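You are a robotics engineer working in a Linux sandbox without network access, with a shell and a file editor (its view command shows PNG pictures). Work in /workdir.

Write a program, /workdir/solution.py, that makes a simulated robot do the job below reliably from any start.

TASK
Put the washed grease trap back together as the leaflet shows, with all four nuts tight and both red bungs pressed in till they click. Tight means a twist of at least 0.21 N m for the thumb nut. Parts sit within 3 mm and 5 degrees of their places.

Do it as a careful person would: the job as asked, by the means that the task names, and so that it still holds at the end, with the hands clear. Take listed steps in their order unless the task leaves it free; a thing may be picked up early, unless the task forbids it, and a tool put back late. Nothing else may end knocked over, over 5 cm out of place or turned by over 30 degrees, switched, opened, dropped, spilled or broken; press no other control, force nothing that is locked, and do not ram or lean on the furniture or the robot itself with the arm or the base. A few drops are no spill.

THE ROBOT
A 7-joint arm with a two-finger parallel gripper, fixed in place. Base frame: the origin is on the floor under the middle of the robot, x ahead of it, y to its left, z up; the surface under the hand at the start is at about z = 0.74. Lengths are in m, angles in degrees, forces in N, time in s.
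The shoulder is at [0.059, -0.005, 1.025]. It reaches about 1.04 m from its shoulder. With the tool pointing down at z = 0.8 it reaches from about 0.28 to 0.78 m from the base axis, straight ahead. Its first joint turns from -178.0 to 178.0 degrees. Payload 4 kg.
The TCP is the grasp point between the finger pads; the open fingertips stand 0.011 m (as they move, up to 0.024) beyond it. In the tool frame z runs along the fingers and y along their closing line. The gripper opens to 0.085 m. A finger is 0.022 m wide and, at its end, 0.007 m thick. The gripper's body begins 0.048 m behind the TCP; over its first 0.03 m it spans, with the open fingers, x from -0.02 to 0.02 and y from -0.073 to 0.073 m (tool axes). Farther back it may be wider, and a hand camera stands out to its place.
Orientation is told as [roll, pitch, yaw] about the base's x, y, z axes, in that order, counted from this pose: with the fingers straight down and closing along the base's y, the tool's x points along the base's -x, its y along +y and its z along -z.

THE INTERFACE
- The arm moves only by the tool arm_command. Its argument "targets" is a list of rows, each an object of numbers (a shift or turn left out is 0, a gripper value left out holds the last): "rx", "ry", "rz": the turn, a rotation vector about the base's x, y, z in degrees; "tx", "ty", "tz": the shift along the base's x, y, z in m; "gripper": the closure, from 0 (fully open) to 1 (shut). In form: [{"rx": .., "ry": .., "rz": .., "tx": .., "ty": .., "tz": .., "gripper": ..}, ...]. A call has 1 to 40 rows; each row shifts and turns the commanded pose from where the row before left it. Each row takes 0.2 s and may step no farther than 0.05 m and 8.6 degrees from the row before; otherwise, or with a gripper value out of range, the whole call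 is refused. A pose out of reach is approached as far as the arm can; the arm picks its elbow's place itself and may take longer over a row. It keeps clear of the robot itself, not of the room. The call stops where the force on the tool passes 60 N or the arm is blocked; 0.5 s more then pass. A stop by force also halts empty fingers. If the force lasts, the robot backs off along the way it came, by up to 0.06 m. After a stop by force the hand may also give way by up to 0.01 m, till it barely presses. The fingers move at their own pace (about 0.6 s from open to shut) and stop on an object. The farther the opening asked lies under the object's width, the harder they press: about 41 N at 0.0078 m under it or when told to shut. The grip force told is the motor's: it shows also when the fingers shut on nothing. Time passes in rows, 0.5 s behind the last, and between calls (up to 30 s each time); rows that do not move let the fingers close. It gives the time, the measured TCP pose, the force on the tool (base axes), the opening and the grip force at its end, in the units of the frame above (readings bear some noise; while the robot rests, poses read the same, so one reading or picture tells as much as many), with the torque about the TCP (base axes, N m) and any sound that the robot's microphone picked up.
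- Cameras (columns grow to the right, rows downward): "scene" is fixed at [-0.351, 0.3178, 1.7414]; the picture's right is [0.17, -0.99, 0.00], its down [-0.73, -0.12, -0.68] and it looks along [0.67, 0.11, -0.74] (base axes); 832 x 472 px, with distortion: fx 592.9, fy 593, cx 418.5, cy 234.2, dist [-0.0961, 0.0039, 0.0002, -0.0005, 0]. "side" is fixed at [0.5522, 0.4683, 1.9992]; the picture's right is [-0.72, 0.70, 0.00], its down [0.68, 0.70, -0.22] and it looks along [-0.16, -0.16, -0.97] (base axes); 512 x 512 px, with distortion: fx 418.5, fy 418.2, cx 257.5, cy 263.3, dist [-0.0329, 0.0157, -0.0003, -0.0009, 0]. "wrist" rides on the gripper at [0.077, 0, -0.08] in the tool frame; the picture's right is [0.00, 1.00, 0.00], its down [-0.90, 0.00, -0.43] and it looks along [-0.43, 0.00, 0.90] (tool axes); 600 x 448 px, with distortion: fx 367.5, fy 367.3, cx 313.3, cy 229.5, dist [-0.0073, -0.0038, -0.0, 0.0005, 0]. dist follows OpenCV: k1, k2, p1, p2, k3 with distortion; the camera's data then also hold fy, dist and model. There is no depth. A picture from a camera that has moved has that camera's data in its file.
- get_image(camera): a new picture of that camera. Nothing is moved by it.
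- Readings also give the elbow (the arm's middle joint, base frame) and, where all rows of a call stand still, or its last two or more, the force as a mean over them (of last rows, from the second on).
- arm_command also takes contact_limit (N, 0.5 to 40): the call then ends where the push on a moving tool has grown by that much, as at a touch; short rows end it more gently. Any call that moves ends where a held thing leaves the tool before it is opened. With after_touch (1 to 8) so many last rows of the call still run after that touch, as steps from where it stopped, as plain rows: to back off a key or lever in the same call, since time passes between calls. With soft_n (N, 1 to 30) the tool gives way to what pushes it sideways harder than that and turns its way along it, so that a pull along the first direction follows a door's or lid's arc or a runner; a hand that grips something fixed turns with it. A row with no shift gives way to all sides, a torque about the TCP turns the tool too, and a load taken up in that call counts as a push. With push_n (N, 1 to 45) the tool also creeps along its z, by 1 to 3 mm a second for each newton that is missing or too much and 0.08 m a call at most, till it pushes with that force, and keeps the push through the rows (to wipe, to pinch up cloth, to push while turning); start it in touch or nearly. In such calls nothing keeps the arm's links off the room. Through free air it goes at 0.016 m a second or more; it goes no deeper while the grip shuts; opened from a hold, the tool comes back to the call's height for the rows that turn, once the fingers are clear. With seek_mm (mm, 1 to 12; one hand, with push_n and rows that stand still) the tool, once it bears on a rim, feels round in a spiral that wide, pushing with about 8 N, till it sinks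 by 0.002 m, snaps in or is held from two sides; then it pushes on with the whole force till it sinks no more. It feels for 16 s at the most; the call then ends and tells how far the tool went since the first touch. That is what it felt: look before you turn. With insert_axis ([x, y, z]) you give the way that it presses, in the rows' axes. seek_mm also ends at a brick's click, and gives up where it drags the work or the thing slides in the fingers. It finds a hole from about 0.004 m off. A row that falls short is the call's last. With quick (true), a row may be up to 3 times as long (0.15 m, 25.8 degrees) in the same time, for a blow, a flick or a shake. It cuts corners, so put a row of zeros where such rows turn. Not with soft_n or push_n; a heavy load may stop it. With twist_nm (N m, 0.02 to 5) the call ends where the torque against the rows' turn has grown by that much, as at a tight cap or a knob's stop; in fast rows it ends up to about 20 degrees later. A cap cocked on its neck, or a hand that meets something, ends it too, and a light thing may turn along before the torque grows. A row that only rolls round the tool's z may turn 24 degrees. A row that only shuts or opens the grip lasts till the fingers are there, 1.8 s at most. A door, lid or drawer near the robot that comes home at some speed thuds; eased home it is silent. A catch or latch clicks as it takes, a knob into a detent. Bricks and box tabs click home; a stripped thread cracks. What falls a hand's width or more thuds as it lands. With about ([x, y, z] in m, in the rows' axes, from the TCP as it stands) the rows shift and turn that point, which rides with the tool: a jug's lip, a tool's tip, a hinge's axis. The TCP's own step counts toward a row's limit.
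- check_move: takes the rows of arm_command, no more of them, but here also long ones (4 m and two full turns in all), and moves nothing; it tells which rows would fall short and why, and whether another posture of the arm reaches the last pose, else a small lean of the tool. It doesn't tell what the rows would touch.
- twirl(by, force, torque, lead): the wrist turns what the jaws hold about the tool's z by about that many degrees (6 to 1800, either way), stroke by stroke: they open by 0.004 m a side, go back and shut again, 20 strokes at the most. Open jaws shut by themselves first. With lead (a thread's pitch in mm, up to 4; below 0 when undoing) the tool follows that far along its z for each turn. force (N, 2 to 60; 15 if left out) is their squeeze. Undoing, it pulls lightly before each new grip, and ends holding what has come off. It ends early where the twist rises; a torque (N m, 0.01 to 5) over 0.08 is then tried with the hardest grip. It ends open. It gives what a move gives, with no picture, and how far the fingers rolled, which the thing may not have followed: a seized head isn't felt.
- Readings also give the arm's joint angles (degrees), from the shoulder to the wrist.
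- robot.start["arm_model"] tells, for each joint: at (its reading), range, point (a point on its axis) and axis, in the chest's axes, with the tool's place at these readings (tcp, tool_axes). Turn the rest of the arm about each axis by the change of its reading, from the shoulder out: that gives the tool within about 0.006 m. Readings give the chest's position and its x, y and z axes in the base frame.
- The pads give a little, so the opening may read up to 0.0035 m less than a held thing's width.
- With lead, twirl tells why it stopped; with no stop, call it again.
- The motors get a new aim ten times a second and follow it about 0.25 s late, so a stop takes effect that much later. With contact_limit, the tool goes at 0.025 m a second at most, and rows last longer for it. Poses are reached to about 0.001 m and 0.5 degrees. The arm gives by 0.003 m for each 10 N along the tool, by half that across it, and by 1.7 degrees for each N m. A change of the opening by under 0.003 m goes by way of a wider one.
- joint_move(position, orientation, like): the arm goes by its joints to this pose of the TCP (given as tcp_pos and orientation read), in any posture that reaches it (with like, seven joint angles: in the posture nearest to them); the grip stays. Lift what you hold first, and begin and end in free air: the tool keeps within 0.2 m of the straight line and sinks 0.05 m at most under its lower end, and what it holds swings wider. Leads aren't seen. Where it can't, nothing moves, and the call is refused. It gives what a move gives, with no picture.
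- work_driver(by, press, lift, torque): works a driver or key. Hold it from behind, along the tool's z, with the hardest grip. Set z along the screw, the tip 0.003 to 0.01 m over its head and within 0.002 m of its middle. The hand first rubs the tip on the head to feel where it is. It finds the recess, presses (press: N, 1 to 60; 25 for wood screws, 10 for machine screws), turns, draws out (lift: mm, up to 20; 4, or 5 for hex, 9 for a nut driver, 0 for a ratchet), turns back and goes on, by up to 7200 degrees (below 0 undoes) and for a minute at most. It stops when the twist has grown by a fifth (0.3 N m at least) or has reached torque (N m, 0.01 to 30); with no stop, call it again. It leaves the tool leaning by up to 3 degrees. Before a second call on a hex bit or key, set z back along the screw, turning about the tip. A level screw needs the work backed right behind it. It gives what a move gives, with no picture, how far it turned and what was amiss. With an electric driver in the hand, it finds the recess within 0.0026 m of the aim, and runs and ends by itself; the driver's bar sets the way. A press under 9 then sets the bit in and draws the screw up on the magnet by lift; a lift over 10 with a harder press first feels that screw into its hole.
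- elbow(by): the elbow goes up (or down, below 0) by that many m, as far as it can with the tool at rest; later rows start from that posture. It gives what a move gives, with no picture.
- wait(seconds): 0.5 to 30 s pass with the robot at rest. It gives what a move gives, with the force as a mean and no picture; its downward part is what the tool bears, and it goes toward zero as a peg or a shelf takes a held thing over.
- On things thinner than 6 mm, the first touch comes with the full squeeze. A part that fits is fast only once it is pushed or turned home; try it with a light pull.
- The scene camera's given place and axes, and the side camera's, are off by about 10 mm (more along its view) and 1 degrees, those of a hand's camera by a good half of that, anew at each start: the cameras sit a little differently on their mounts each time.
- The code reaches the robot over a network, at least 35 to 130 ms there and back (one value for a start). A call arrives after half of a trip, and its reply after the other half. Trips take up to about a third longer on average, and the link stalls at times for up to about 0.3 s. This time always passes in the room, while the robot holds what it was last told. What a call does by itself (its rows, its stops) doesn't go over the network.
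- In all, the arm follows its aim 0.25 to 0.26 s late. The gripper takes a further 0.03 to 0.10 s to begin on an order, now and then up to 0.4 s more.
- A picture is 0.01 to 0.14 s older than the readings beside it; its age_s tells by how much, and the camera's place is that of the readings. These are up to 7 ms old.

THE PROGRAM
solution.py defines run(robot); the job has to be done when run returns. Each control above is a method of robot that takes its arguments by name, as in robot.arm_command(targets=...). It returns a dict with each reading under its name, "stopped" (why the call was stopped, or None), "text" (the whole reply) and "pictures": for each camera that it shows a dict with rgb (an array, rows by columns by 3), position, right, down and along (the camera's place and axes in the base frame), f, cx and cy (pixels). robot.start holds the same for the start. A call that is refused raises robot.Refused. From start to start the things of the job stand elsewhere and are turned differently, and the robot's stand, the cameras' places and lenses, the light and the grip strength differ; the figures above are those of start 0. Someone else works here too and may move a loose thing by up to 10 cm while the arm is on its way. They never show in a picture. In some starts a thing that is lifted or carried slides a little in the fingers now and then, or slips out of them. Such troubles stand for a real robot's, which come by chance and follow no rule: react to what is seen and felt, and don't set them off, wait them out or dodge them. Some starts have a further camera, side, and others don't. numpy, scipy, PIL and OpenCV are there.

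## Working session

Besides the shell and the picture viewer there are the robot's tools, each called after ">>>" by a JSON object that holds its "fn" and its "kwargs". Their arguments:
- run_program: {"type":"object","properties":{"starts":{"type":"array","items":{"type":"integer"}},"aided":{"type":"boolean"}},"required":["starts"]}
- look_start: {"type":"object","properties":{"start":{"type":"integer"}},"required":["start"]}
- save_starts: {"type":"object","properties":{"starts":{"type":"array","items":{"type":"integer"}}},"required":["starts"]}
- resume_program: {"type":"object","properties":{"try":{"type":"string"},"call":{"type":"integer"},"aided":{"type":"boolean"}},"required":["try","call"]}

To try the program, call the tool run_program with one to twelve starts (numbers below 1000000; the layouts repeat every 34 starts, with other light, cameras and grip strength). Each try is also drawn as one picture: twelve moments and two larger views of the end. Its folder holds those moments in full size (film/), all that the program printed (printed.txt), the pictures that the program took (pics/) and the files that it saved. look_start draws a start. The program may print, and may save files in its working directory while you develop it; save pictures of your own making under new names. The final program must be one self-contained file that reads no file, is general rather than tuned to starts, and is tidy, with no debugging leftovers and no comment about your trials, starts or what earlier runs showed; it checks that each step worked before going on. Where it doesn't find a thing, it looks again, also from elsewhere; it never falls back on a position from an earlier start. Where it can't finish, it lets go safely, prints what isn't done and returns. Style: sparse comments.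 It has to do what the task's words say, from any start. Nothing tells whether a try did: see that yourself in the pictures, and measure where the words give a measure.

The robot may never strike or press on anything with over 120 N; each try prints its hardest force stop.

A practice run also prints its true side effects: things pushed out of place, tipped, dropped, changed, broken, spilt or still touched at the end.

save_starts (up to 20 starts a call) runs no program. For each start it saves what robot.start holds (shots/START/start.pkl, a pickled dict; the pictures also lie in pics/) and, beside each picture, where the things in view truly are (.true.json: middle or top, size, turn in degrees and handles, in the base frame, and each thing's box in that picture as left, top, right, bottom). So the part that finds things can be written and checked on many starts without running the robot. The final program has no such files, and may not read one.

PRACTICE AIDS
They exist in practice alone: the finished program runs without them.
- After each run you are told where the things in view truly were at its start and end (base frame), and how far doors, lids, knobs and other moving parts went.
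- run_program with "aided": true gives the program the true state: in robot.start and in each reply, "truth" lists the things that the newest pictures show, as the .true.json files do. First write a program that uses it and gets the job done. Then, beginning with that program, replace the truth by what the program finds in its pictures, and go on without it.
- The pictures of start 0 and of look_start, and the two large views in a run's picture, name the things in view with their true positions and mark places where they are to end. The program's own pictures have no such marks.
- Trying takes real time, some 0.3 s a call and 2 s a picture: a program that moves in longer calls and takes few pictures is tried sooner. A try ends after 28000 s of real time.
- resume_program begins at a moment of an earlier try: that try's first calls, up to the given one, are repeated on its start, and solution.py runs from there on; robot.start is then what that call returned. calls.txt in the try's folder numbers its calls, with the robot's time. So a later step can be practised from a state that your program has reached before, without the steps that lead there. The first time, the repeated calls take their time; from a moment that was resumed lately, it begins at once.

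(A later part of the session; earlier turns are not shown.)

```bash
cd /workdir && cat src/a_core.py src/b_shapes.py
```

```text
"""Reassembles the grease trap in the leaflet's order, guided by the hand camera and by touch."""
import copy
import itertools

import cv2
import numpy as np
from scipy.spatial.transform import Rotation

MM = 0.001
X, Y, Z = np.eye(3)
TABLE = 0.74
FINGERS_DOWN = np.diag([-1.0, 1.0, -1.0, 1.0])


class Failed(Exception):
    """A step did not work out."""


class Slipped(Failed):
    """The held part has left the fingers."""


# ---------------------------------------------------------------- poses (4 x 4, metres, degrees)

def shift(offset):
    pose = np.eye(4)
    pose[:3, 3] = offset
    return pose


def turn(vector):
    pose = np.eye(4)
    pose[:3, :3] = cv2.Rodrigues(np.radians(np.asarray(vector, float)))[0]
    return pose


def stand(x, y, z, yaw=0.0):
    return shift((x, y, z)) @ turn(Z * yaw)


def swing(point, vector):
    return shift(point) @ turn(vector) @ shift(-np.asarray(point))


def inverse(pose):
    back = np.eye(4)
    back[:3, :3] = pose[:3, :3].T
    back[:3, 3] = -pose[:3, 3] @ pose[:3, :3]
    return back


def apply(pose, points):
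    return np.asarray(points) @ pose[:3, :3].T + pose[:3, 3]


def turn_between(a, b):
    return Rotation.from_matrix(b[:3, :3] @ a[:3, :3].T).as_rotvec(degrees=True)


def heading(vector):
    return np.degrees(np.arctan2(vector[1], vector[0]))


def slant(pose):
    return np.degrees(np.arccos(np.clip(pose[2, 2], -1, 1)))


def wrap(angle, period=360):
    return (angle + period / 2) % period - period / 2


def norm(vectors):
    return np.linalg.norm(vectors, axis=-1)


def unit(vectors):
    return vectors / (norm(vectors)[..., None] + 1e-12)


def tool_axes(yaw, tilt=0.0, roll=0.0):
    """Tool orientation whose camera looks toward yaw; a negative tilt raises the camera."""
    return turn(Z * yaw) @ turn(X * roll) @ turn(-Y * tilt) @ FINGERS_DOWN


# ---------------------------------------------------------------- shapes (drawn in mm)

class Shape:
    """Edges, coloured skin and solid blocks of a thing; its origin is the middle of its foot."""

    def __init__(self, name, level=0, period=180, colour=None):
        self.name, self.level, self.period, self.colour = name, level * MM, period, colour
        self.edges = np.zeros((0, 13))  # point, tangent, two face normals, radius of a round flank
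        self.skin = np.zeros((0, 6))    # point, normal
        self.solids = np.zeros((0, 7))  # middle, half size, corner radius

    def add_edges(self, points, tangents, face, other, radius=0.0):
        columns = np.broadcast_arrays(points * MM, tangents, face, other)
        self.edges = np.vstack([self.edges, np.c_[np.hstack(columns), np.full(len(points), radius * MM)]])

    def paint(self, points, normals):
        self.skin = np.vstack([self.skin, np.hstack(np.broadcast_arrays(np.asarray(points) * MM, normals))])

    def line(self, a, b, face=Z, other=Z, step=6, radius=0.0):
        a, b = np.array(a, float), np.array(b, float)
        count = max(2, round(norm(b - a) / step))
        points = a + np.outer((np.arange(count) + 0.5) / count, b - a)
        self.add_edges(points, unit(b - a), face, other, radius)

    def rod(self, a, b, radius, step=4):
        for side in (radius, -radius):
            self.line(a, b, 0 * Z, 0 * Z, step, side)

    def frame(self, hx, hy, z, face=Z, corner=0, step=6):
        for out, along, away, half in ((X, Y, hx, hy), (-X, Y, hx, hy), (Y, X, hy, hx), (-Y, X, hy, hx)):
            middle = out * away + Z * z
            self.line(middle - along * (half - corner), middle + along * (half - corner), face, out, step)

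    def ring(self, radius, z, face=Z, x=0, y=0, hole=False):
        out = circle(28 if radius > 6 else 14)
        self.add_edges(out * radius + (x, y, z), np.cross(Z, out), face, face if hole else out)

    def block(self, hx, hy, z0, z1, x=0, y=0, corner=0):
        solid = np.array([x, y, (z0 + z1) / 2, hx, hy, (z1 - z0) / 2, corner])
        self.solids = np.vstack([self.solids, solid * MM])

    def drum(self, radius, z0, z1, x=0, y=0, painted=True, ends=(-1, 1)):
        for end in ends:
            self.ring(radius, z1 if end > 0 else z0, end * Z, x, y)
        self.rod((x, y, z0), (x, y, z1), radius)
        self.block(radius, radius, z0, z1, x, y, radius)
        for share in (0.3, 0.7) if painted else ():
            self.paint(circle(12) * radius + (x, y, z0 + share * (z1 - z0)), circle(12))

    def disc(self, radius, z, face=Z):
        self.paint(circle(12) * radius + Z * z, face)

    @property
    def height(self):
        return (self.solids[:, 2] + self.solids[:, 5]).max(initial=0)

    @property
    def extent(self):
        return norm(np.abs(self.solids[:, :3]) + self.solids[:, 3:6]).max()

    @property
    def balls(self):
        return np.vstack([np.c_[self.edges[::2, :3], np.abs(self.edges[::2, 12])], np.zeros(4)])


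def circle(count):
    angles = np.arange(count) * 2 * np.pi / count
    return np.c_[np.cos(angles), np.sin(angles), np.zeros(count)]


def grid(*axes):
    return np.array(list(itertools.product(*axes)), float)


RIM = 117
STUDS = grid((-143.5, 143.5), (-55.2, 55.2))
PORTS = (-88.1, 88.1)
SLOTS = {"black": -47, "blue": 4, "orange": 51}
SOCKETS = {"cartridge": -21.7, "standpipe": 89.9}
LEAFLET_RULES = (0, 8, 96, 184)
LEAFLET_LEAN = shift(Z * 3 * MM) @ turn(-61 * Y)


def tank_shape():
    shape = Shape("tank", RIM, colour="dark")
    shape.frame(156, 83, RIM)
    shape.frame(156, 83, RIM - 3, -Z)
    shape.frame(127.4, 72.5, RIM)
    shape.paint(grid((-142, 142), range(-40, 41, 10), [RIM]), Z)
    for x, y in STUDS:
        shape.rod((x, y, RIM + 3), (x, y, RIM + 18), 4)
        shape.block(4, 4, RIM, RIM + 19.3, x, y, 4)
    for side in (-1, 1):
        shape.block(14.2, 83, RIM - 5, RIM, x=side * 141.8)
        shape.block(156, 5.15, RIM - 5, RIM, y=side * 77.85)
        shape.block(2, 76.7, 0, RIM, x=side * 129.6)
        shape.block(131.6, 2, 0, RIM, y=side * 74.7)
    shape.block(15, 18, 78, 112, x=-146)
    shape.block(15, 20, 8, 50, x=146)
    return shape


def fittings_shape():
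    """The sockets and rails, which tell the tank's two ends apart."""
    shape = Shape("fittings")
    for x, radius in ((SOCKETS["cartridge"], 15), (SOCKETS["standpipe"], 20)):
        shape.ring(radius, 24, x=x)
        shape.ring(radius - 2.5, 24, x=x)
    for x, offset, side in itertools.product(SLOTS.values(), (-3, 3), (-1, 1)):
        shape.line((x + offset, side * 63, 20), (x + offset, side * 63, 90), -side * Y, -side * Y, 10)
    return shape


def lid_shape():
    shape = Shape("lid", 3, colour="pale")
    shape.frame(156, 83, 3)
    shape.block(156, 83, 0, 3)
    shape.block(44.6, 4.6, 3, 43.1)
    shape.rod((-32, 0, 38.5), (32, 0, 38.5), 4.6)
    shape.paint(grid(range(-120, 121, 40), (-60, -35, 35, 60), [3]), Z)
    for x, y in STUDS:
        shape.ring(4.8, 3, x=x, y=y, hole=True)
    for x in PORTS:
        shape.ring(16.5, 8, x=x)
        shape.ring(12.9, 8, x=x, hole=True)
        shape.block(16.5, 16.5, 3, 8, x, 0, 16.5)
        shape.rod((np.sign(x) * 40, 0, 10), (np.sign(x) * 40, 0, 30), 4.6)
    return shape


def basket_shape():
    shape = Shape("basket", 69.6, colour="grey")
    shape.frame(34.7, 68.7, 69.6, corner=6)
    shape.frame(32.3, 65.1, 0, -Z, corner=6, step=12)
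    shape.rod((0, -58, 97.2), (0, 58, 97.2), 3, 6)
    shape.block(34.7, 68.7, 0, 69.6)
    shape.block(3, 68, 94.2, 100.2)
    shape.paint(grid((-20, 20), range(-50, 51, 20), [69.6]), Z)
    return shape


def baffle_shape(colour, outline):
    """The outline is half of the plate's face, from the top of its middle round to the foot."""
    shape = Shape(colour + " baffle", max(z for y, z in outline if y == 71), colour=colour)
    corners = np.array([(0, -y, z) for y, z in outline[::-1]] + [(0, y, z) for y, z in outline], float)
    faces = unit(np.cross(X, np.roll(corners, -1, axis=0) - corners))
    for index, corner in enumerate(corners):
        shape.line(corner - X, corner + X, faces[index - 1], faces[index], 0.4)
    for side in (-X, X):
        for a, b, face in zip(corners, np.roll(corners, -1, axis=0), faces):
            shape.line(a + 2 * side, b + 2 * side, face, side)
        shape.paint(grid([0], range(-60, 61, 20), (shape.level / MM - 5, shape.level / MM - 12)) + 2 * side, side)
    shape.block(2, 71, 0, shape.level / MM)
    shape.block(2, outline[0][0], 50, 102)
    return shape


def standpipe_shape():
    shape = Shape("standpipe", 66, 0, "pale")
    shape.drum(16, 0, 66)
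    shape.ring(13, 66, hole=True)
    shape.ring(13, 0, -Z, hole=True)
    return shape


def cartridge_shape():
    shape = Shape("cartridge", 88, 0, "yellow")
    shape.drum(11.8, 0, 71.7, ends=[-1])
    shape.drum(12.4, 71.7, 88, painted=False)
    return shape


def bell_shape():
    shape = Shape("bell", 44, 0, "slate")
    shape.drum(27.3, 0, 44)
    shape.drum(7.7, 44, 66, painted=False, ends=[1])
    shape.disc(18, 44)
    return shape


def collar_shape():
    shape = Shape("collar", 9, 0, "pale")
    shape.drum(9, 0, 9, painted=False)
    shape.ring(4.2, 9, hole=True)
    shape.disc(6.6, 9)
    return shape


def nut_shape():
    shape = Shape("nut", 15, 0, "brass")
    shape.drum(14, 4, 15, painted=False)
    shape.block(8, 8, 0, 4, corner=8)
    shape.ring(4.3, 15, hole=True)
    shape.disc(9.5, 15)
    return shape


def bung_shape():
    shape = Shape("bung", 21, 0, "red")
    shape.drum(16, 8.8, 21)
    shape.block(12.5, 12.5, 0, 8.8, corner=12.5)
    shape.disc(9, 21)
    return shape


def tray_shape(hy):
    shape = Shape("tray", 13.5, colour="green")
    shape.frame(170.5, hy, 13.5, corner=15, step=12)
    shape.paint(grid(range(-150, 151, 30), (12 - hy, hy - 12), [4]), Z)
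    shape.block(170.5, hy, 0, 4)
    for side in (-1, 1):
        shape.block(1.5, hy, 0, 14, x=side * 169)
        shape.block(170.5, 1.5, 0, 14, y=side * (hy - 1.5))
    return shape


def bench_shape():
    """The table, from the middle of its front edge, with the wall at its right."""
    shape = Shape("bench", 0, 360)
    shape.line((0, -600, 0), (0, 600, 0), step=15)
    for y in (-600, 600):
        shape.line((0, y, 0), (450, y, 0), step=15)
    shape.block(400, 600, -40, 0, x=400)
    shape.block(1000, 100, -700, 1500, x=400, y=-700)
    return shape


def leaflet_shape():
    """The board with its printed grid, x running up from its foot."""
    shape = Shape("leaflet")
    for x in LEAFLET_RULES:
        shape.line((x, -200, 0), (x, 200, 0), step=12)
    for y in (-210, -201, -100, 0, 100, 201, 210):
        shape.line((96 if y == -100 else 8, y, 0), (270, y, 0), step=12)
    shape.block(152, 212, -4, 0, x=150)
    return shape


def fingertips_shape():
    """The open fingertips' edges in the tool's frame."""
    shape = Shape("fingertips")
    for side, (a, b) in itertools.product(grid([1], (-1, 1), [1]), (
            ((9.4, 44, 8.68), (9.4, 48, 8.68)), ((-6, 43.25, 11), (7, 43.25, 11)), ((11, 44.2, -6), (11, 44.2, 6)),
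            ((11, 49.2, 3), (11, 49.2, 7)), ((-11, 42.77, -7), (-11, 42.77, 5)))):
        shape.line(a * side, b * side, 0 * Z, 0 * Z, norm(np.subtract(a, b)) / 25)
    return shape


def marks():
    rule, stud, port = Shape("rule"), Shape("stud", period=0), Shape("port", period=0)
    rule.line((0, -200, 0), (0, 200, 0))
    stud.rod((0, 0, RIM + 4), (0, 0, RIM + 18.4), 3.9, 1)
    stud.block(3.9, 3.9, RIM, RIM + 19, corner=3.9)
    stud.ring(3.1, RIM + 19.3)
    stud.ring(3.9, RIM + 18.4)
    for radius in (12.9, 16.5):
        port.ring(radius, RIM + 8)
    return rule, stud, port


BENCH, LEAFLET, FINGERTIPS = bench_shape(), leaflet_shape(), fingertips_shape()
RULE, STUD, PORT = marks()
TRAYS = [tray_shape(hy) for hy in (125.5, 115, 62.8)]
TANK, FITTINGS, LID, BASKET = tank_shape(), fittings_shape(), lid_shape(), basket_shape()
STANDPIPE, CARTRIDGE, BELL = standpipe_shape(), cartridge_shape(), bell_shape()
COLLAR, NUT, BUNG = collar_shape(), nut_shape(), bung_shape()
ORANGE = baffle_shape("orange", [(71, 102), (71, 0), (47, 0), (47, 32)])
BLUE = baffle_shape("blue", [(20, 102), (20, 60), (71, 60), (71, 0)])
BLACK = baffle_shape("black", [(71, 102), (71, 0)])


class Thing:
    def __init__(self, shape, pose):
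        self.shape, self.pose = shape, pose

    @property
    def place(self):
        return self.pose[:3, 3]

    @property
    def middle(self):
        return apply(self.pose, Z * self.shape.height / 2)

    def distance(self, points, above=-1.0):
        """Signed distance of points from those blocks of the thing that reach above a height."""
        solids = self.shape.solids
        solids = solids[apply(self.pose, solids[:, :3])[:, 2] + solids[:, 3:6] @ np.abs(self.pose[2, :3]) > above]
        over = np.abs(apply(inverse(self.pose), points)[..., None, :] - solids[:, :3]) - solids[:, 3:6]

        def corner(a, b):
            return np.hypot(np.maximum(a, 0), np.maximum(b, 0)) + np.minimum(np.maximum(a, b), 0)

        radius = solids[:, 6]
        return corner(corner(over[..., 0] + radius, over[..., 1] + radius) - radius, over[..., 2]).min(-1, initial=1.0)

    def hides(self, points, eye):
        solids, back = self.shape.solids, inverse(self.pose)
        start = apply(back, points)[:, None] - solids[:, :3]
        ray = ((eye - points) @ self.pose[:3, :3])[:, None] + 1e-9
        half = solids[:, 3:6] - 0.8 * MM
        first, second = (-half - start) / ray, (half - start) / ray
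        enter, leave = np.minimum(first, second).max(-1), np.maximum(first, second).min(-1)
        square = (ray[..., :2] ** 2).sum(-1)
        nearest = np.clip(-(start * ray)[..., :2].sum(-1) / square, np.maximum(enter, 0), leave)
        within = norm(start[..., :2] + nearest[..., None] * ray[..., :2]) < half[:, 0]
        return ((leave > np.maximum(enter, 0)) & (enter < 1) & (within | (solids[:, 6] == 0))).any(-1)
```

```bash
cd /workdir && cat src/c_vision.py
```

```text
# ---------------------------------------------------------------- the hand's outline (tool axes)

def tip_length(gap):
    return np.interp(gap, [0.0, 0.017, 0.030, 0.042, 0.064, 0.085], [0.024, 0.024, 0.0235, 0.0223, 0.018, 0.011])


def finger_outline(gap):
    """Cross-sections of one finger from tip to knuckle: half width, inner y, outer y and z."""
    half, tip = gap / 2, tip_length(gap)
    return [(0.011, half, half + 0.0075, tip), (0.011, half, half + 0.009, tip - 0.012),
            (0.014, half, half + 0.015, tip - 0.02), (0.014, half, half + 0.02, tip - 0.037),
            (0.02, half, half + 0.032, tip - 0.047), (0.02, 0.01, 0.07, -0.062)]


# ---------------------------------------------------------------- pictures

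def ramp(value, none, full):
    return np.clip((value - none) / (full - none), 0, 1)


def colour_match(name, rgb):
    hue, vivid, bright = cv2.cvtColor(rgb[None].astype(np.float32), cv2.COLOR_RGB2HSV)[0].T

    def tint(middle, width, least):
        return ramp(np.abs(wrap(hue - middle)), width + 8, width) * ramp(vivid, least / 2, least)

    plain = ramp(vivid, 0.32, 0.2)
    return {"red": tint(0, 12, 0.3), "orange": tint(26, 9, 0.5),
            "brass": np.maximum(tint(48, 16, 0.2), 0.8 * ramp(bright, 235, 250) * (hue > 40) * (hue < 300)),
            "yellow": tint(52, 14, 0.5), "blue": tint(210, 22, 0.4), "black": ramp(bright, 90, 60),
            "dark": ramp(bright, 170, 130) * plain, "pale": ramp(bright, 70, 110) * plain, "grey": plain,
            "green": tint(125, 35, 0.2), "slate": ramp(bright, 235, 205) * plain}[name]


class Camera:
    """How the hand camera differs from its data sheet."""

    def __init__(self):
        self.offset = np.eye(4)
        self.white = np.ones(3)

    def balance(self, views):
        rgb = np.vstack([view.rgb[::8, ::8].reshape(-1, 3) for view in views])
        rgb = rgb[(rgb.min(1) > 0.65 * rgb.max(1)) & (rgb.min(1) > 80) & (rgb.max(1) < 225)]
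        self.white = np.median(rgb / rgb.mean(1, keepdims=True), axis=0)


class View:
    def __init__(self, picture, camera, tool, gap):
        self.lens = np.array([[picture["f"], 0, picture["cx"]],
                              [0, picture.get("fy", picture["f"]), picture["cy"]], [0, 0, 1]])
        rgb = np.asarray(picture["rgb"], np.float32)
        self.size = rgb.shape[1::-1]
        maps = cv2.initUndistortRectifyMap(self.lens, np.asarray(picture.get("dist", np.zeros(5)), float), None,
                                           self.lens, self.size, cv2.CV_32FC1)
        rgb = cv2.remap(rgb, *maps, cv2.INTER_CUBIC, borderMode=cv2.BORDER_REPLICATE)
        self.rgb = cv2.GaussianBlur(rgb, (0, 0), 0.6).clip(0, 255)
        self.given = shift(picture["position"])
        axes = np.c_[picture["right"], picture["down"], picture["along"]]
        self.given[:3, :3] = Rotation.from_matrix(axes).as_matrix()
        self.camera, self.tool, self.gap = camera, tool, gap
        self.mask_fingers()

    @property
    def pose(self):
        return self.given @ self.camera.offset

    def pixels(self, points):
        rays = apply(inverse(self.pose), points) @ self.lens.T
        return rays[..., :2] / np.maximum(rays[..., 2:], 1e-3)

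    def mask_fingers(self, margin=4):
        free = np.pad(np.ones((self.size[1] - 2, self.size[0] - 2), np.uint8), 1)
        sections = [grid((-x, x), (inner, outer), [z]) for x, inner, outer, z in finger_outline(self.gap)]
        for side, pair in itertools.product((-1, 1), zip(sections, sections[1:])):
            corners = self.pixels(apply(self.tool, np.vstack(pair) * (1, side, 1)))
            cv2.fillConvexPoly(free, cv2.convexHull(corners.round().astype(np.int32)), 0)
        self.free = cv2.erode(free, np.ones((2 * margin + 1,) * 2))

    def shows(self, points, things):
        seen = sample(self.free, self.pixels(points)[None], cv2.INTER_NEAREST)[0] > 0
        for thing in things:
            if seen.any() and len(thing.shape.solids):
                seen[seen] = ~thing.hides(points[seen], self.pose[:3, 3])
        return seen

    def unhidden(self, things):
        free = self.free.copy()
        for thing in things:
            for solid in thing.shape.solids:
                corners = apply(thing.pose, solid[:3] + grid(*[(-1, 1)] * 3) * solid[3:6])
                if apply(inverse(self.pose), corners)[:, 2].min() > 0.02:
                    cv2.fillConvexPoly(free, cv2.convexHull(self.pixels(corners).round().astype(np.int32)), 0)
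        return free

    def outline(self, thing):
        """Edge points and tangents of a thing as seen from here, and which of them face the camera."""
        edges, axes = thing.shape.edges, thing.pose[:3, :3]
        sight = unit(apply(inverse(thing.pose), self.pose[:3, 3]) - edges[:, :3])
        points = edges[:, :3] + edges[:, 12:] * unit(np.cross(edges[:, 3:6], sight))
        facing = np.maximum((edges[:, 6:9] * sight).sum(1), (edges[:, 9:12] * sight).sum(1)) >= 0
        return apply(thing.pose, points), edges[:, 3:6] @ axes.T, facing

    def visible_edges(self, thing, others):
        points, _, facing = self.outline(thing)
        return facing & self.shows(points, [thing, *others])

    def skin_colours(self, thing, others):
        skin = thing.shape.skin
        points = apply(thing.pose, skin[:, :3])
        facing = (skin[:, 3:] @ thing.pose[:3, :3].T * unit(self.pose[:3, 3] - points)).sum(1) > 0.2
        rgb = sample(self.rgb, self.pixels(points)[None])[0] / self.camera.white
        return rgb[facing & self.shows(points, [thing, *others])]

    def flatten(self, image, plane, size):
        """The image as it would lie on a plane whose pose is scaled to one unit per pixel."""
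        homography = self.lens @ (inverse(self.pose) @ plane)[:3, [0, 1, 3]]
        return cv2.warpPerspective(image, homography, size, flags=cv2.INTER_LINEAR | cv2.WARP_INVERSE_MAP)


def sample(image, pixels, method=cv2.INTER_LINEAR):
    return cv2.remap(image, np.clip(pixels, -9, 9999).astype(np.float32), None, method)


# ---------------------------------------------------------------- fitting shapes to edges

class Match:
    """The edges that pictures show across a thing's outline, and how the outline moves with pose and camera."""

    def __init__(self, sights, reach):
        parts = [self.across(*sight, reach) for sight in sights]
        self.offsets, self.strengths, self.by_pose, self.by_camera, self.slack = map(np.concatenate, zip(*parts))

    @staticmethod
    def across(thing, view, chosen, reach):
        points, tangents, _ = view.outline(thing)
        points, tangents, camera = points[chosen], tangents[chosen], view.pose
        pixels = view.pixels(points)
        along = unit(view.pixels(points + tangents * 1e-4) - pixels)
        normal = along[:, ::-1] * (-1, 1)
        steps = np.arange(-reach - 1, reach + 1.1, 0.5)
        path = pixels[:, None] + normal[:, None] * steps[:, None]
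        left, middle, right = (sample(view.rgb, path + along[:, None] * d, cv2.INTER_CUBIC) for d in (-1.2, 0, 1.2))
        mean = (left + middle + right) / 3
        slope = norm(mean[:, 2:] - mean[:, :-2])
        before, here, after = slope[:, :-2], slope[:, 1:-1], slope[:, 2:]
        peak = (here > before) & (here >= after) & (here > norm(right - left)[:, 2:-2] * 0.8)
        peak &= sample(view.free, path[:, 2:-2], cv2.INTER_NEAREST) > 0
        offsets = steps[2:-2] + peak * 0.25 * (before - after) / np.minimum(before - 2 * here + after, -1e-6)
        strengths = peak * here ** 2 / (here ** 2 + (3 + 0.025 * mean[:, 2:-2].mean(2)) ** 2)

        local = apply(inverse(camera), points)
        scale = view.lens[0, 0] / local[:, 2:]
        pull = scale * np.c_[normal, -(normal * local[:, :2]).sum(1) / local[:, 2]]
        world = pull @ camera[:3, :3].T
        by_pose = np.c_[world, np.radians(np.cross(points, world))]
        by_camera = -np.c_[pull, np.radians(np.cross(local, pull))]
        return offsets, strengths, by_pose, by_camera, np.maximum(0.7, scale * 0.4 * MM)

    def likeness(self, moved, blur):
        misses = self.offsets - moved[:, None]
        return self.strengths * np.exp(-0.5 * (misses / np.maximum(blur, self.slack)) ** 2)

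    def solve(self, slopes, prior, blurs):
        """The step, in units of the prior's spread, that lays the outline on the edges."""
        step = np.zeros(len(prior))
        for blur in blurs:
            likeness = self.likeness(slopes @ step, blur)
            total = likeness.sum(1) + 1e-9
            weights = 0.3 * total / (total + 0.15) / np.maximum(blur, self.slack[:, 0]) ** 2
            targets = (likeness * self.offsets).sum(1) / total
            step = np.linalg.solve((slopes.T * weights) @ slopes + np.eye(len(step)),
                                   slopes.T @ (weights * targets) - prior)
        return step

    def support(self):
        return self.likeness(np.zeros(len(self.offsets)), 1.0).max(1).sum() / (len(self.offsets) + 5)


def freedom(point, shifts, turns=(0, 0, 0), axes=np.eye(3)):
    """Likely motions of a thing (mm along and degrees about axes through a point), as twists in columns."""
    moves = [np.r_[axis * size * MM, 0, 0, 0] for axis, size in zip(axes.T, shifts) if size]
    moves += [np.r_[np.cross(point, np.radians(axis * size)), axis * size] for axis, size in zip(axes.T, turns) if size]
    return np.array(moves).T


def twisted(pose, twist):
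    place = pose[:3, 3]
    return shift(twist[:3] + np.cross(np.radians(twist[3:]), place)) @ swing(place, twist[3:]) @ pose


def sights_of(thing, views, others):
    sights = [(thing, view, view.visible_edges(thing, others)) for view in views]
    return [sight for sight in sights if sight[2].sum() >= 8]


def fit(thing, views, moves, others=(), reaches=(5, 3)):
    """Returns a copy of the thing moved onto the edges in the views, and the share of its outline that they show."""
    thing = Thing(thing.shape, thing.pose)
    sights = sights_of(thing, views, others)
    if not sights:
        return thing, 0.0
    gone = np.zeros(moves.shape[1])
    for reach in reaches:
        match = Match(sights, reach)
        step = match.solve(match.by_pose @ moves, gone, reach * np.array([0.5, 0.4, 0.3, 0.3, 0.2, 0.2]))
        thing.pose = twisted(thing.pose, moves @ step)
        gone += step
    return thing, Match(sights, 3).support()


def support(thing, views, others=()):
    sights = sights_of(thing, views, others)
    return Match(sights, 3).support() if sights else 0.0


def traced(thing, view):
    """A shape made of those edges of the thing that the view shows, just where it shows them."""
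    shape = Shape("trace")
    for sight in sights_of(thing, [view], ()):
        points, tangents, _ = (column[sight[2]] for column in view.outline(thing))
        match = Match([sight], 3)
        likeness, pull = match.likeness(np.zeros(len(points)), 1.5), match.by_pose[:, :3]
        offsets = np.take_along_axis(match.offsets, likeness.argmax(1)[:, None], 1)
        points = apply(inverse(thing.pose), points + pull * offsets / norm(pull)[:, None] ** 2)
        clear = likeness.max(1) > 0.4
        shape.add_edges(points[clear] / MM, tangents[clear] @ thing.pose[:3, :3], 0 * Z, 0 * Z)
    return shape


def colour_share(thing, views, others=(), unseen=0.0):
    if thing.shape.colour is None:
        return 1.0
    rgb = np.vstack([view.skin_colours(thing, others) for view in views])
    return colour_match(thing.shape.colour, rgb).mean() if len(rgb) else unseen


def calibrate(tank, views):
    """Fits the tank's pose and the camera's seat on the hand to the tank's and the open fingertips' edges."""
    camera, blend = views[0].camera, copy.copy(views[0])
    blend.rgb, blend.free = np.mean([view.rgb for view in views], axis=0), np.ones_like(blend.free)
    tips = (Thing(FINGERTIPS, blend.tool), blend, np.full(len(FINGERTIPS.edges), True))
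    tank = Thing(tank.shape, tank.pose)
    moves = freedom(tank.place, (10, 10, 0.3), (0, 0, 3))
    spread = np.array([5 * MM, 5 * MM, 7 * MM, 0.7, 0.7, 0.7])
    gone = np.zeros(10)
    for reach in (24, 16, 10, 6, 6, 4, 3, 3):
        sights = sights_of(tank, views, ())
        if not sights:
            return tank, 0.0
        match = Match(sights + [tips] * (reach < 10), reach)
        match.by_pose[sum(sight[2].sum() for sight in sights):] = 0
        slopes = np.c_[match.by_pose @ moves, match.by_camera * spread]
        step = match.solve(slopes, gone, reach * np.array([0.5, 0.5, 0.4, 0.4, 0.3, 0.3, 0.25, 0.2]))
        tank.pose = twisted(tank.pose, moves @ step[:4])
        camera.offset = camera.offset @ shift((step[4:] * spread)[:3]) @ turn((step[4:] * spread)[3:])
        gone += step
    return tank, support(tank, views)


# ---------------------------------------------------------------- searching for shapes

class Sweep:
    """Searches a patch of the table for outlines that all views agree on at one height."""

    def __init__(self, views, patch, half, cell=1.5 * MM, coarse=1, screens=()):
        self.masks = [view.unhidden(screens) for view in views]
        self.views, self.cell, self.coarse, self.fields = views, cell, coarse, {}
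        self.corner = patch @ shift((-half[0], -half[1], 0))
        self.size = tuple(int(2 * h / cell / coarse) * coarse for h in half)

    def field(self, height):
        """Edge directions as doubled angles, so that both polarities add up and clutter cancels."""
        key = round(height / MM)
        if key not in self.fields:
            plane = self.corner @ shift(Z * height) @ np.diag([self.cell, self.cell, 1, 1])
            total, count = np.zeros((*self.size[::-1], 2), np.float32), np.float32(0.7)
            for view, mask in zip(self.views, self.masks):
                flat = view.flatten(np.log(view.rgb + 60), plane, self.size)
                free = view.flatten(mask, plane, self.size)
                dx, dy = cv2.Scharr(flat, -1, 1, 0), cv2.Scharr(flat, -1, 0, 1)
                xx, yy, xy = (cv2.transform(a * b, np.ones((1, 3))) for a, b in ((dx, dx), (dy, dy), (dx, dy)))
                weight = free / (xx + yy + 1.0)
                total += cv2.merge([(xx - yy) * weight, 2 * xy * weight])
                count = count + free
            field = total / count[..., None]
            if self.coarse > 1:
                field = cv2.GaussianBlur(field, (0, 0), 0.8 * self.coarse)[::self.coarse, ::self.coarse]
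            self.fields[key] = cv2.split(field)
        return self.fields[key]

    def best(self, shape, rest, count, yaws=None):
        """The likeliest poses of a shape that rests as given, at any of the yaws."""
        level = shape.level + rest[2, 3]
        edges, cell = shape.edges, self.cell * self.coarse
        tangents = edges[:, 3:6] @ rest[:3, :3].T
        points = apply(rest, edges[:, :3]) + edges[:, 12:] * unit(np.cross(tangents, Z))
        flat = (np.abs(points[:, 2] - level) < 3 * MM) & (np.abs(tangents[:, 2]) < 0.3)
        points, tangents = points[flat] @ (1, 1j, 0) / cell, tangents[flat] @ (1, 1j, 0)
        radius = int(np.abs(points).max()) + 2
        if yaws is None:
            yaws = np.arange(0, shape.period, 90 / radius) if shape.period else [0]
        top, top_yaw = -1, 0
        for yaw in yaws:
            spin = np.exp(1j * np.radians(yaw))
            spots = points * spin + radius * (1 + 1j)
            columns, rows = (ramp(np.abs(np.arange(2 * radius + 1) - v[:, None]), 1, 0) for v in (spots.real, spots.imag))
            kernel = (rows.T * -(tangents * spin) ** 2) @ columns / len(spots)
            score = sum(cv2.filter2D(layer, -1, part.astype(np.float32), borderType=cv2.BORDER_CONSTANT)
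                        for layer, part in zip(self.field(level), (kernel.real, kernel.imag)))
            top, top_yaw = np.maximum(top, score), np.where(score > top, yaw, top_yaw)
        rows, columns = np.nonzero((top >= cv2.dilate(top, np.ones((7, 7)))) & (top > 0.05))
        order = np.argsort(-top[rows, columns])[:count]
        return [self.corner @ stand(c * cell, r * cell, 0, top_yaw[r, c]) @ rest
                for r, c in zip(rows[order], columns[order])]

    def find(self, shape, rests, others, count=1, yaws=None):
        """Up to count things of a shape, each with the trust it earns, the best first."""
        found = []
        for rest in rests:
            for pose in self.best(shape, rest, 5 + 2 * count, yaws):
                thing = Thing(shape, pose)
                vacant = all(other.distance(thing.middle) > 0 for other in others)
                if vacant and colour_share(thing, self.views, others) > 0.25:
                    thing, _ = fit(thing, self.views, leeway(thing), others)
                    found.append((thing, trust(thing, self.views, others)))
        kept = []
        for thing, score in sorted(found, key=lambda pair: -pair[1]):
            if all(norm(thing.middle - other.middle) > 0.016 for other, _ in kept):
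                kept.append((thing, score))
        return kept[:count]


def leeway(thing, size=1.0):
    rock = {LID: (2, 2), ORANGE: (0, 2), BLUE: (0, 2), BLACK: (0, 2)}.get(thing.shape, (0, 0))
    return size * freedom(thing.place, (3, 3, 2), (*rock, 2 * bool(thing.shape.period)), thing.pose[:3, :3])


def trust(thing, views, others=()):
    return support(thing, views, others) * (0.4 + 0.6 * colour_share(thing, views, others))
```

```bash
cd /workdir && cat src/d_arm.py
```

```text
# ---------------------------------------------------------------- reach and clearance

UPPER_ARM, FOREARM, HAND = 0.421, 0.314, 0.3095
NEAREST, FARTHEST = 0.25, 0.731
WIDE = 0.085
SIDE_STIFFNESS = 3000


def hand_balls(gap):
    """The gripper, its camera and the wrist as balls: x, y, z in tool axes and a radius."""
    half, tip = gap / 2, tip_length(gap)
    finger = [(x, half + 0.0037, tip - z, 0.004) for x in (-0.0075, 0, 0.0075) for z in (0.0035, 0.009, 0.016, 0.027)]
    finger += [(0, half + 0.008, tip - 0.015, 0.006), (0, half + 0.01, tip - 0.028, 0.009)]
    for x in (-0.01, 0.01):
        joint, knuckle = np.array([x, half + 0.023, tip - 0.051, 0.01]), np.array([x, 0.058, -0.076, 0.013])
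        finger += [(x, half + 0.009, tip - 0.045, 0.0095), (x, 0.045, -0.09, 0.016), *np.linspace(joint, knuckle, 4)]
    body = [(*point, 0.014) for point in circle(8) * 0.026 - Z * 0.078]
    body += [(0, 0, -0.104, 0.04), *[(0, 0, z, 0.048) for z in np.arange(-0.145, -0.34, -0.035)]]
    body += [(0.077, 0, -0.083, 0.031), (0.06, 0, -0.115, 0.035), (0.05, 0, -0.2, 0.03)]
    body += [(0.055, y, -0.165, 0.03) for y in (-0.025, 0.025)]
    return np.vstack([finger, np.array(finger) * (1, -1, 1, 1), body])


def clearance(poses, balls, things, enough=0.03):
    """For each tool pose, the room between its balls and whatever rises above the lowest of them."""
    poses = np.asarray(poses)
    points = np.einsum("nij,bj->nbi", poses[:, :3, :3], balls[:, :3]) + poses[:, None, :3, 3]
    radii = np.broadcast_to(balls[:, 3], points.shape[:2])
    lowest = (points[..., 2] - radii).min()
    room = np.full(radii.shape, enough)
    for thing in things:
        near = norm(points - thing.place) < thing.shape.extent + radii + enough
        if near.any():
            room[near] = np.minimum(room[near], thing.distance(points[near], lowest) - radii[near])
    return room.min(1)


def lean_and_spin(pose):
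    axis = np.cross(-Z, pose[:3, 2])
    lean = unit(axis) * np.degrees(np.arctan2(norm(axis), -pose[2, 2]))
    return lean, heading((turn(-lean) @ pose @ FINGERS_DOWN)[:, 0])


def raised(pose, height):
    return shift(Z * height) @ pose


# ---------------------------------------------------------------- the arm

class Arm:
    def __init__(self, robot):
        self.robot, self.camera, self.heard = robot, Camera(), ""
        joints = robot.start["arm_model"]["point"]
        self.shoulder = np.add(robot.start["chest position"], [*joints[0][:2], joints[1][2]])
        self.note(robot.start)
        self.aim, self.asked_gap = self.pose, self.gap
        self.unload()

    def unload(self):
        self.load, self.foot, self.least_gap = np.zeros((0, 4)), np.zeros(3), -1.0

    def note(self, reading):
        self.reading, self.gap = reading, reading["finger_gap"]
        pose = shift(reading["tcp_pos"])
        pose[:3, :3] = Rotation.from_euler("xyz", reading["orientation"], degrees=True).as_matrix()
        self.pose = pose @ FINGERS_DOWN
        self.force = np.array(reading.get("mean force", reading["wrist_force"]))
        self.heard += "".join(line for line in reading.get("text", "").splitlines() if line.startswith("heard"))

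    def wrist(self, poses):
        return poses[..., :3, 3] - HAND * poses[..., :3, 2] - self.shoulder

    def posture(self, poses):
        """Stretch of the arm, bend of the wrist and angle of the last joint, with the elbow up."""
        wrist, across, along = self.wrist(poses), poses[..., :3, 1], poses[..., :3, 2]
        stretch, out = norm(wrist), unit(wrist)
        cosine = np.clip((stretch ** 2 + FOREARM ** 2 - UPPER_ARM ** 2) / (2 * stretch * FOREARM), -1, 1)[..., None]
        forearm = out * cosine - np.cross(out, unit(np.cross(Z, out))) * np.sqrt(1 - cosine ** 2)
        hinge = unit(np.cross(along, forearm))
        bend = np.arccos(np.clip((forearm * along).sum(-1), -1, 1))
        roll = np.arctan2((np.cross(across, hinge) * along).sum(-1), (hinge * across).sum(-1))
        return stretch, np.degrees(bend), np.degrees(roll)

    def strain(self, poses, slack=0.0):
        """How near each pose takes the arm to its limits; infinite beyond them."""
        stretch, bend, roll = self.posture(np.asarray(poses))
        within = (stretch > NEAREST) & (stretch < FARTHEST + slack) & (bend > 15) & (bend < 110) & (np.abs(roll) < 172)
        strain = (roll / 140) ** 2 + 3 * (ramp(stretch, 0.7, 0.735) + ramp(stretch, 0.29, 0.25)
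                                          + ramp(bend, 25, 15) + ramp(np.abs(roll), 150, 172))
        return np.where(within, strain, np.inf)

    def leaned(self, pose):
        """The pose, leaned about the foot of what is held by the few degrees that bring it within reach."""
        axis, pivot = unit(np.cross(self.wrist(pose), Z)), apply(pose, self.foot)
        for angle in np.arange(0, 8.1, 0.25):
            trial = swing(pivot, axis * angle) @ pose
            if norm(self.wrist(trial)) < FARTHEST + 0.5 * MM:
                break
        return trial

    def drawn_in(self, pose):
        """The pose, shifted level toward or away from the shoulder until the arm can stretch to it."""
        wrist = self.wrist(pose)
        level = np.sqrt(max(np.clip(norm(wrist), NEAREST, FARTHEST) ** 2 - wrist[2] ** 2, 0.01))
        return shift(np.r_[unit(wrist[:2]) * level - wrist[:2], 0]) @ pose

    def blend(self, start, end):
        """Closely spaced poses from start to end that turn the way the last joint allows."""
        (lean, spin), (end_lean, end_spin) = lean_and_spin(start), lean_and_spin(end)
        rolls = [self.posture(pose)[2] for pose in (start, end)]
        for index, pose in enumerate((start, end)):
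            if norm(turn_between(pose, self.aim)) < 1:
                rolls[index] = self.reading["joint angles"][6] + wrap(rolls[index] - self.reading["joint angles"][6])
        rough = rolls[1] - rolls[0] + wrap(heading(self.wrist(end)) - heading(self.wrist(start)))
        by, move = rough + wrap(end_spin - spin - rough), end[:3, 3] - start[:3, 3]
        count = int(max(norm(move) / 0.025, np.hypot(by, norm(end_lean - lean)) / 7.5)) + 1
        return [self.drawn_in(shift(start[:3, 3] + move * t) @ turn(lean + (end_lean - lean) * t)
                              @ turn(Z * (spin + by * t)) @ FINGERS_DOWN) for t in np.arange(1, count + 1) / count]

    def follow(self, poses, gap=None, rest=0, step=0.03, **limits):
        """Goes through the poses; returns why it stopped early, or None."""
        start, rows = self.aim, []
        for pose in map(self.leaned, poses):
            change = np.r_[pose[:3, 3] - self.aim[:3, 3], turn_between(self.aim, pose)]
            count = int(max(norm(change[:3]) / step, norm(change[3:]) / 8.4)) + 1
            rows += [dict(zip(("tx", "ty", "tz", "rx", "ry", "rz"), (change / count).tolist()))] * count
            start, self.aim = self.aim, pose
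        rows += [{}] * rest
        if gap is not None and abs(gap - self.asked_gap) > 3.1 * MM:
            rows = [{**(rows or [{}])[0], "gripper": float(np.clip(1 - gap / WIDE, 0, 1))}] + rows[1:]
            self.asked_gap = gap
        for first in range(0, len(rows), 40):
            self.note(self.robot.arm_command(targets=rows[first:first + 40], **limits))
            trace(self, rows[first:first + 40], limits)  #DBG
            if self.reading["stopped"]:
                if "now the measured" in self.reading["text"]:
                    self.aim = self.pose
                else:
                    line = self.aim[:3, 3] - start[:3, 3]
                    share = (self.pose[:3, 3] - start[:3, 3]) @ line / (line @ line + 1e-12)
                    twist = turn_between(start, self.aim) * np.clip(share, 0, 1)
                    self.aim = shift(line * share) @ swing(start[:3, 3], twist) @ start
                    self.trim(0)
            if self.gap < self.least_gap:
                raise Slipped("it slipped out of the fingers")
            if self.reading["stopped"]:
                return self.reading["stopped"]
        if rest >= 2 and norm(self.force[:2]) < 1.5:
            self.trim(0.5)
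        return None

    def trim(self, share):
        """Moves the kept idea of the commanded pose toward the measured one."""
        foot = apply(self.aim, self.foot)
        miss, twist = apply(self.pose, self.foot) - foot, turn_between(self.aim, self.pose)
        if norm(miss) > 4 * MM or norm(twist) > 2:
            self.aim = self.pose
        else:
            self.aim = shift(miss * share) @ swing(foot, twist * share / 2) @ self.aim

    def feel(self, pose, limit=5, rest=1):
        """Goes to a pose gently; true if something is touched on the way."""
        return bool(self.follow([pose], rest=rest, contact_limit=limit))

    def settle(self, pose):
        """Goes to a pose gently and works off the joints' play; true if something is touched."""
        for _ in range(5):
            if self.feel(pose, 4, 2):
                return True
            miss = apply(self.pose, self.foot) - apply(pose, self.foot)
            if norm(miss[:2]) < 0.45 * MM or norm(self.force[:2]) > 1.5:
                break
            self.trim(0.5)
        return False

    def relax(self):
        """Gives way to a sideways push until it is gone."""
        for _ in range(5):
            self.rest()
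            if norm(self.force[:2]) < 1.5:
                break
            self.follow([shift(self.force * (1, 1, 0) / SIDE_STIFFNESS) @ self.aim])

    def set_gap(self, gap):
        self.follow([], gap)

    def rest(self, seconds=0.5):
        self.note(self.robot.wait(seconds=seconds))

    def look(self):
        view = View(self.robot.get_image(camera="wrist")["pictures"]["wrist"], self.camera, self.pose, self.gap)
        keep(self, view)  #DBG
        return view
```

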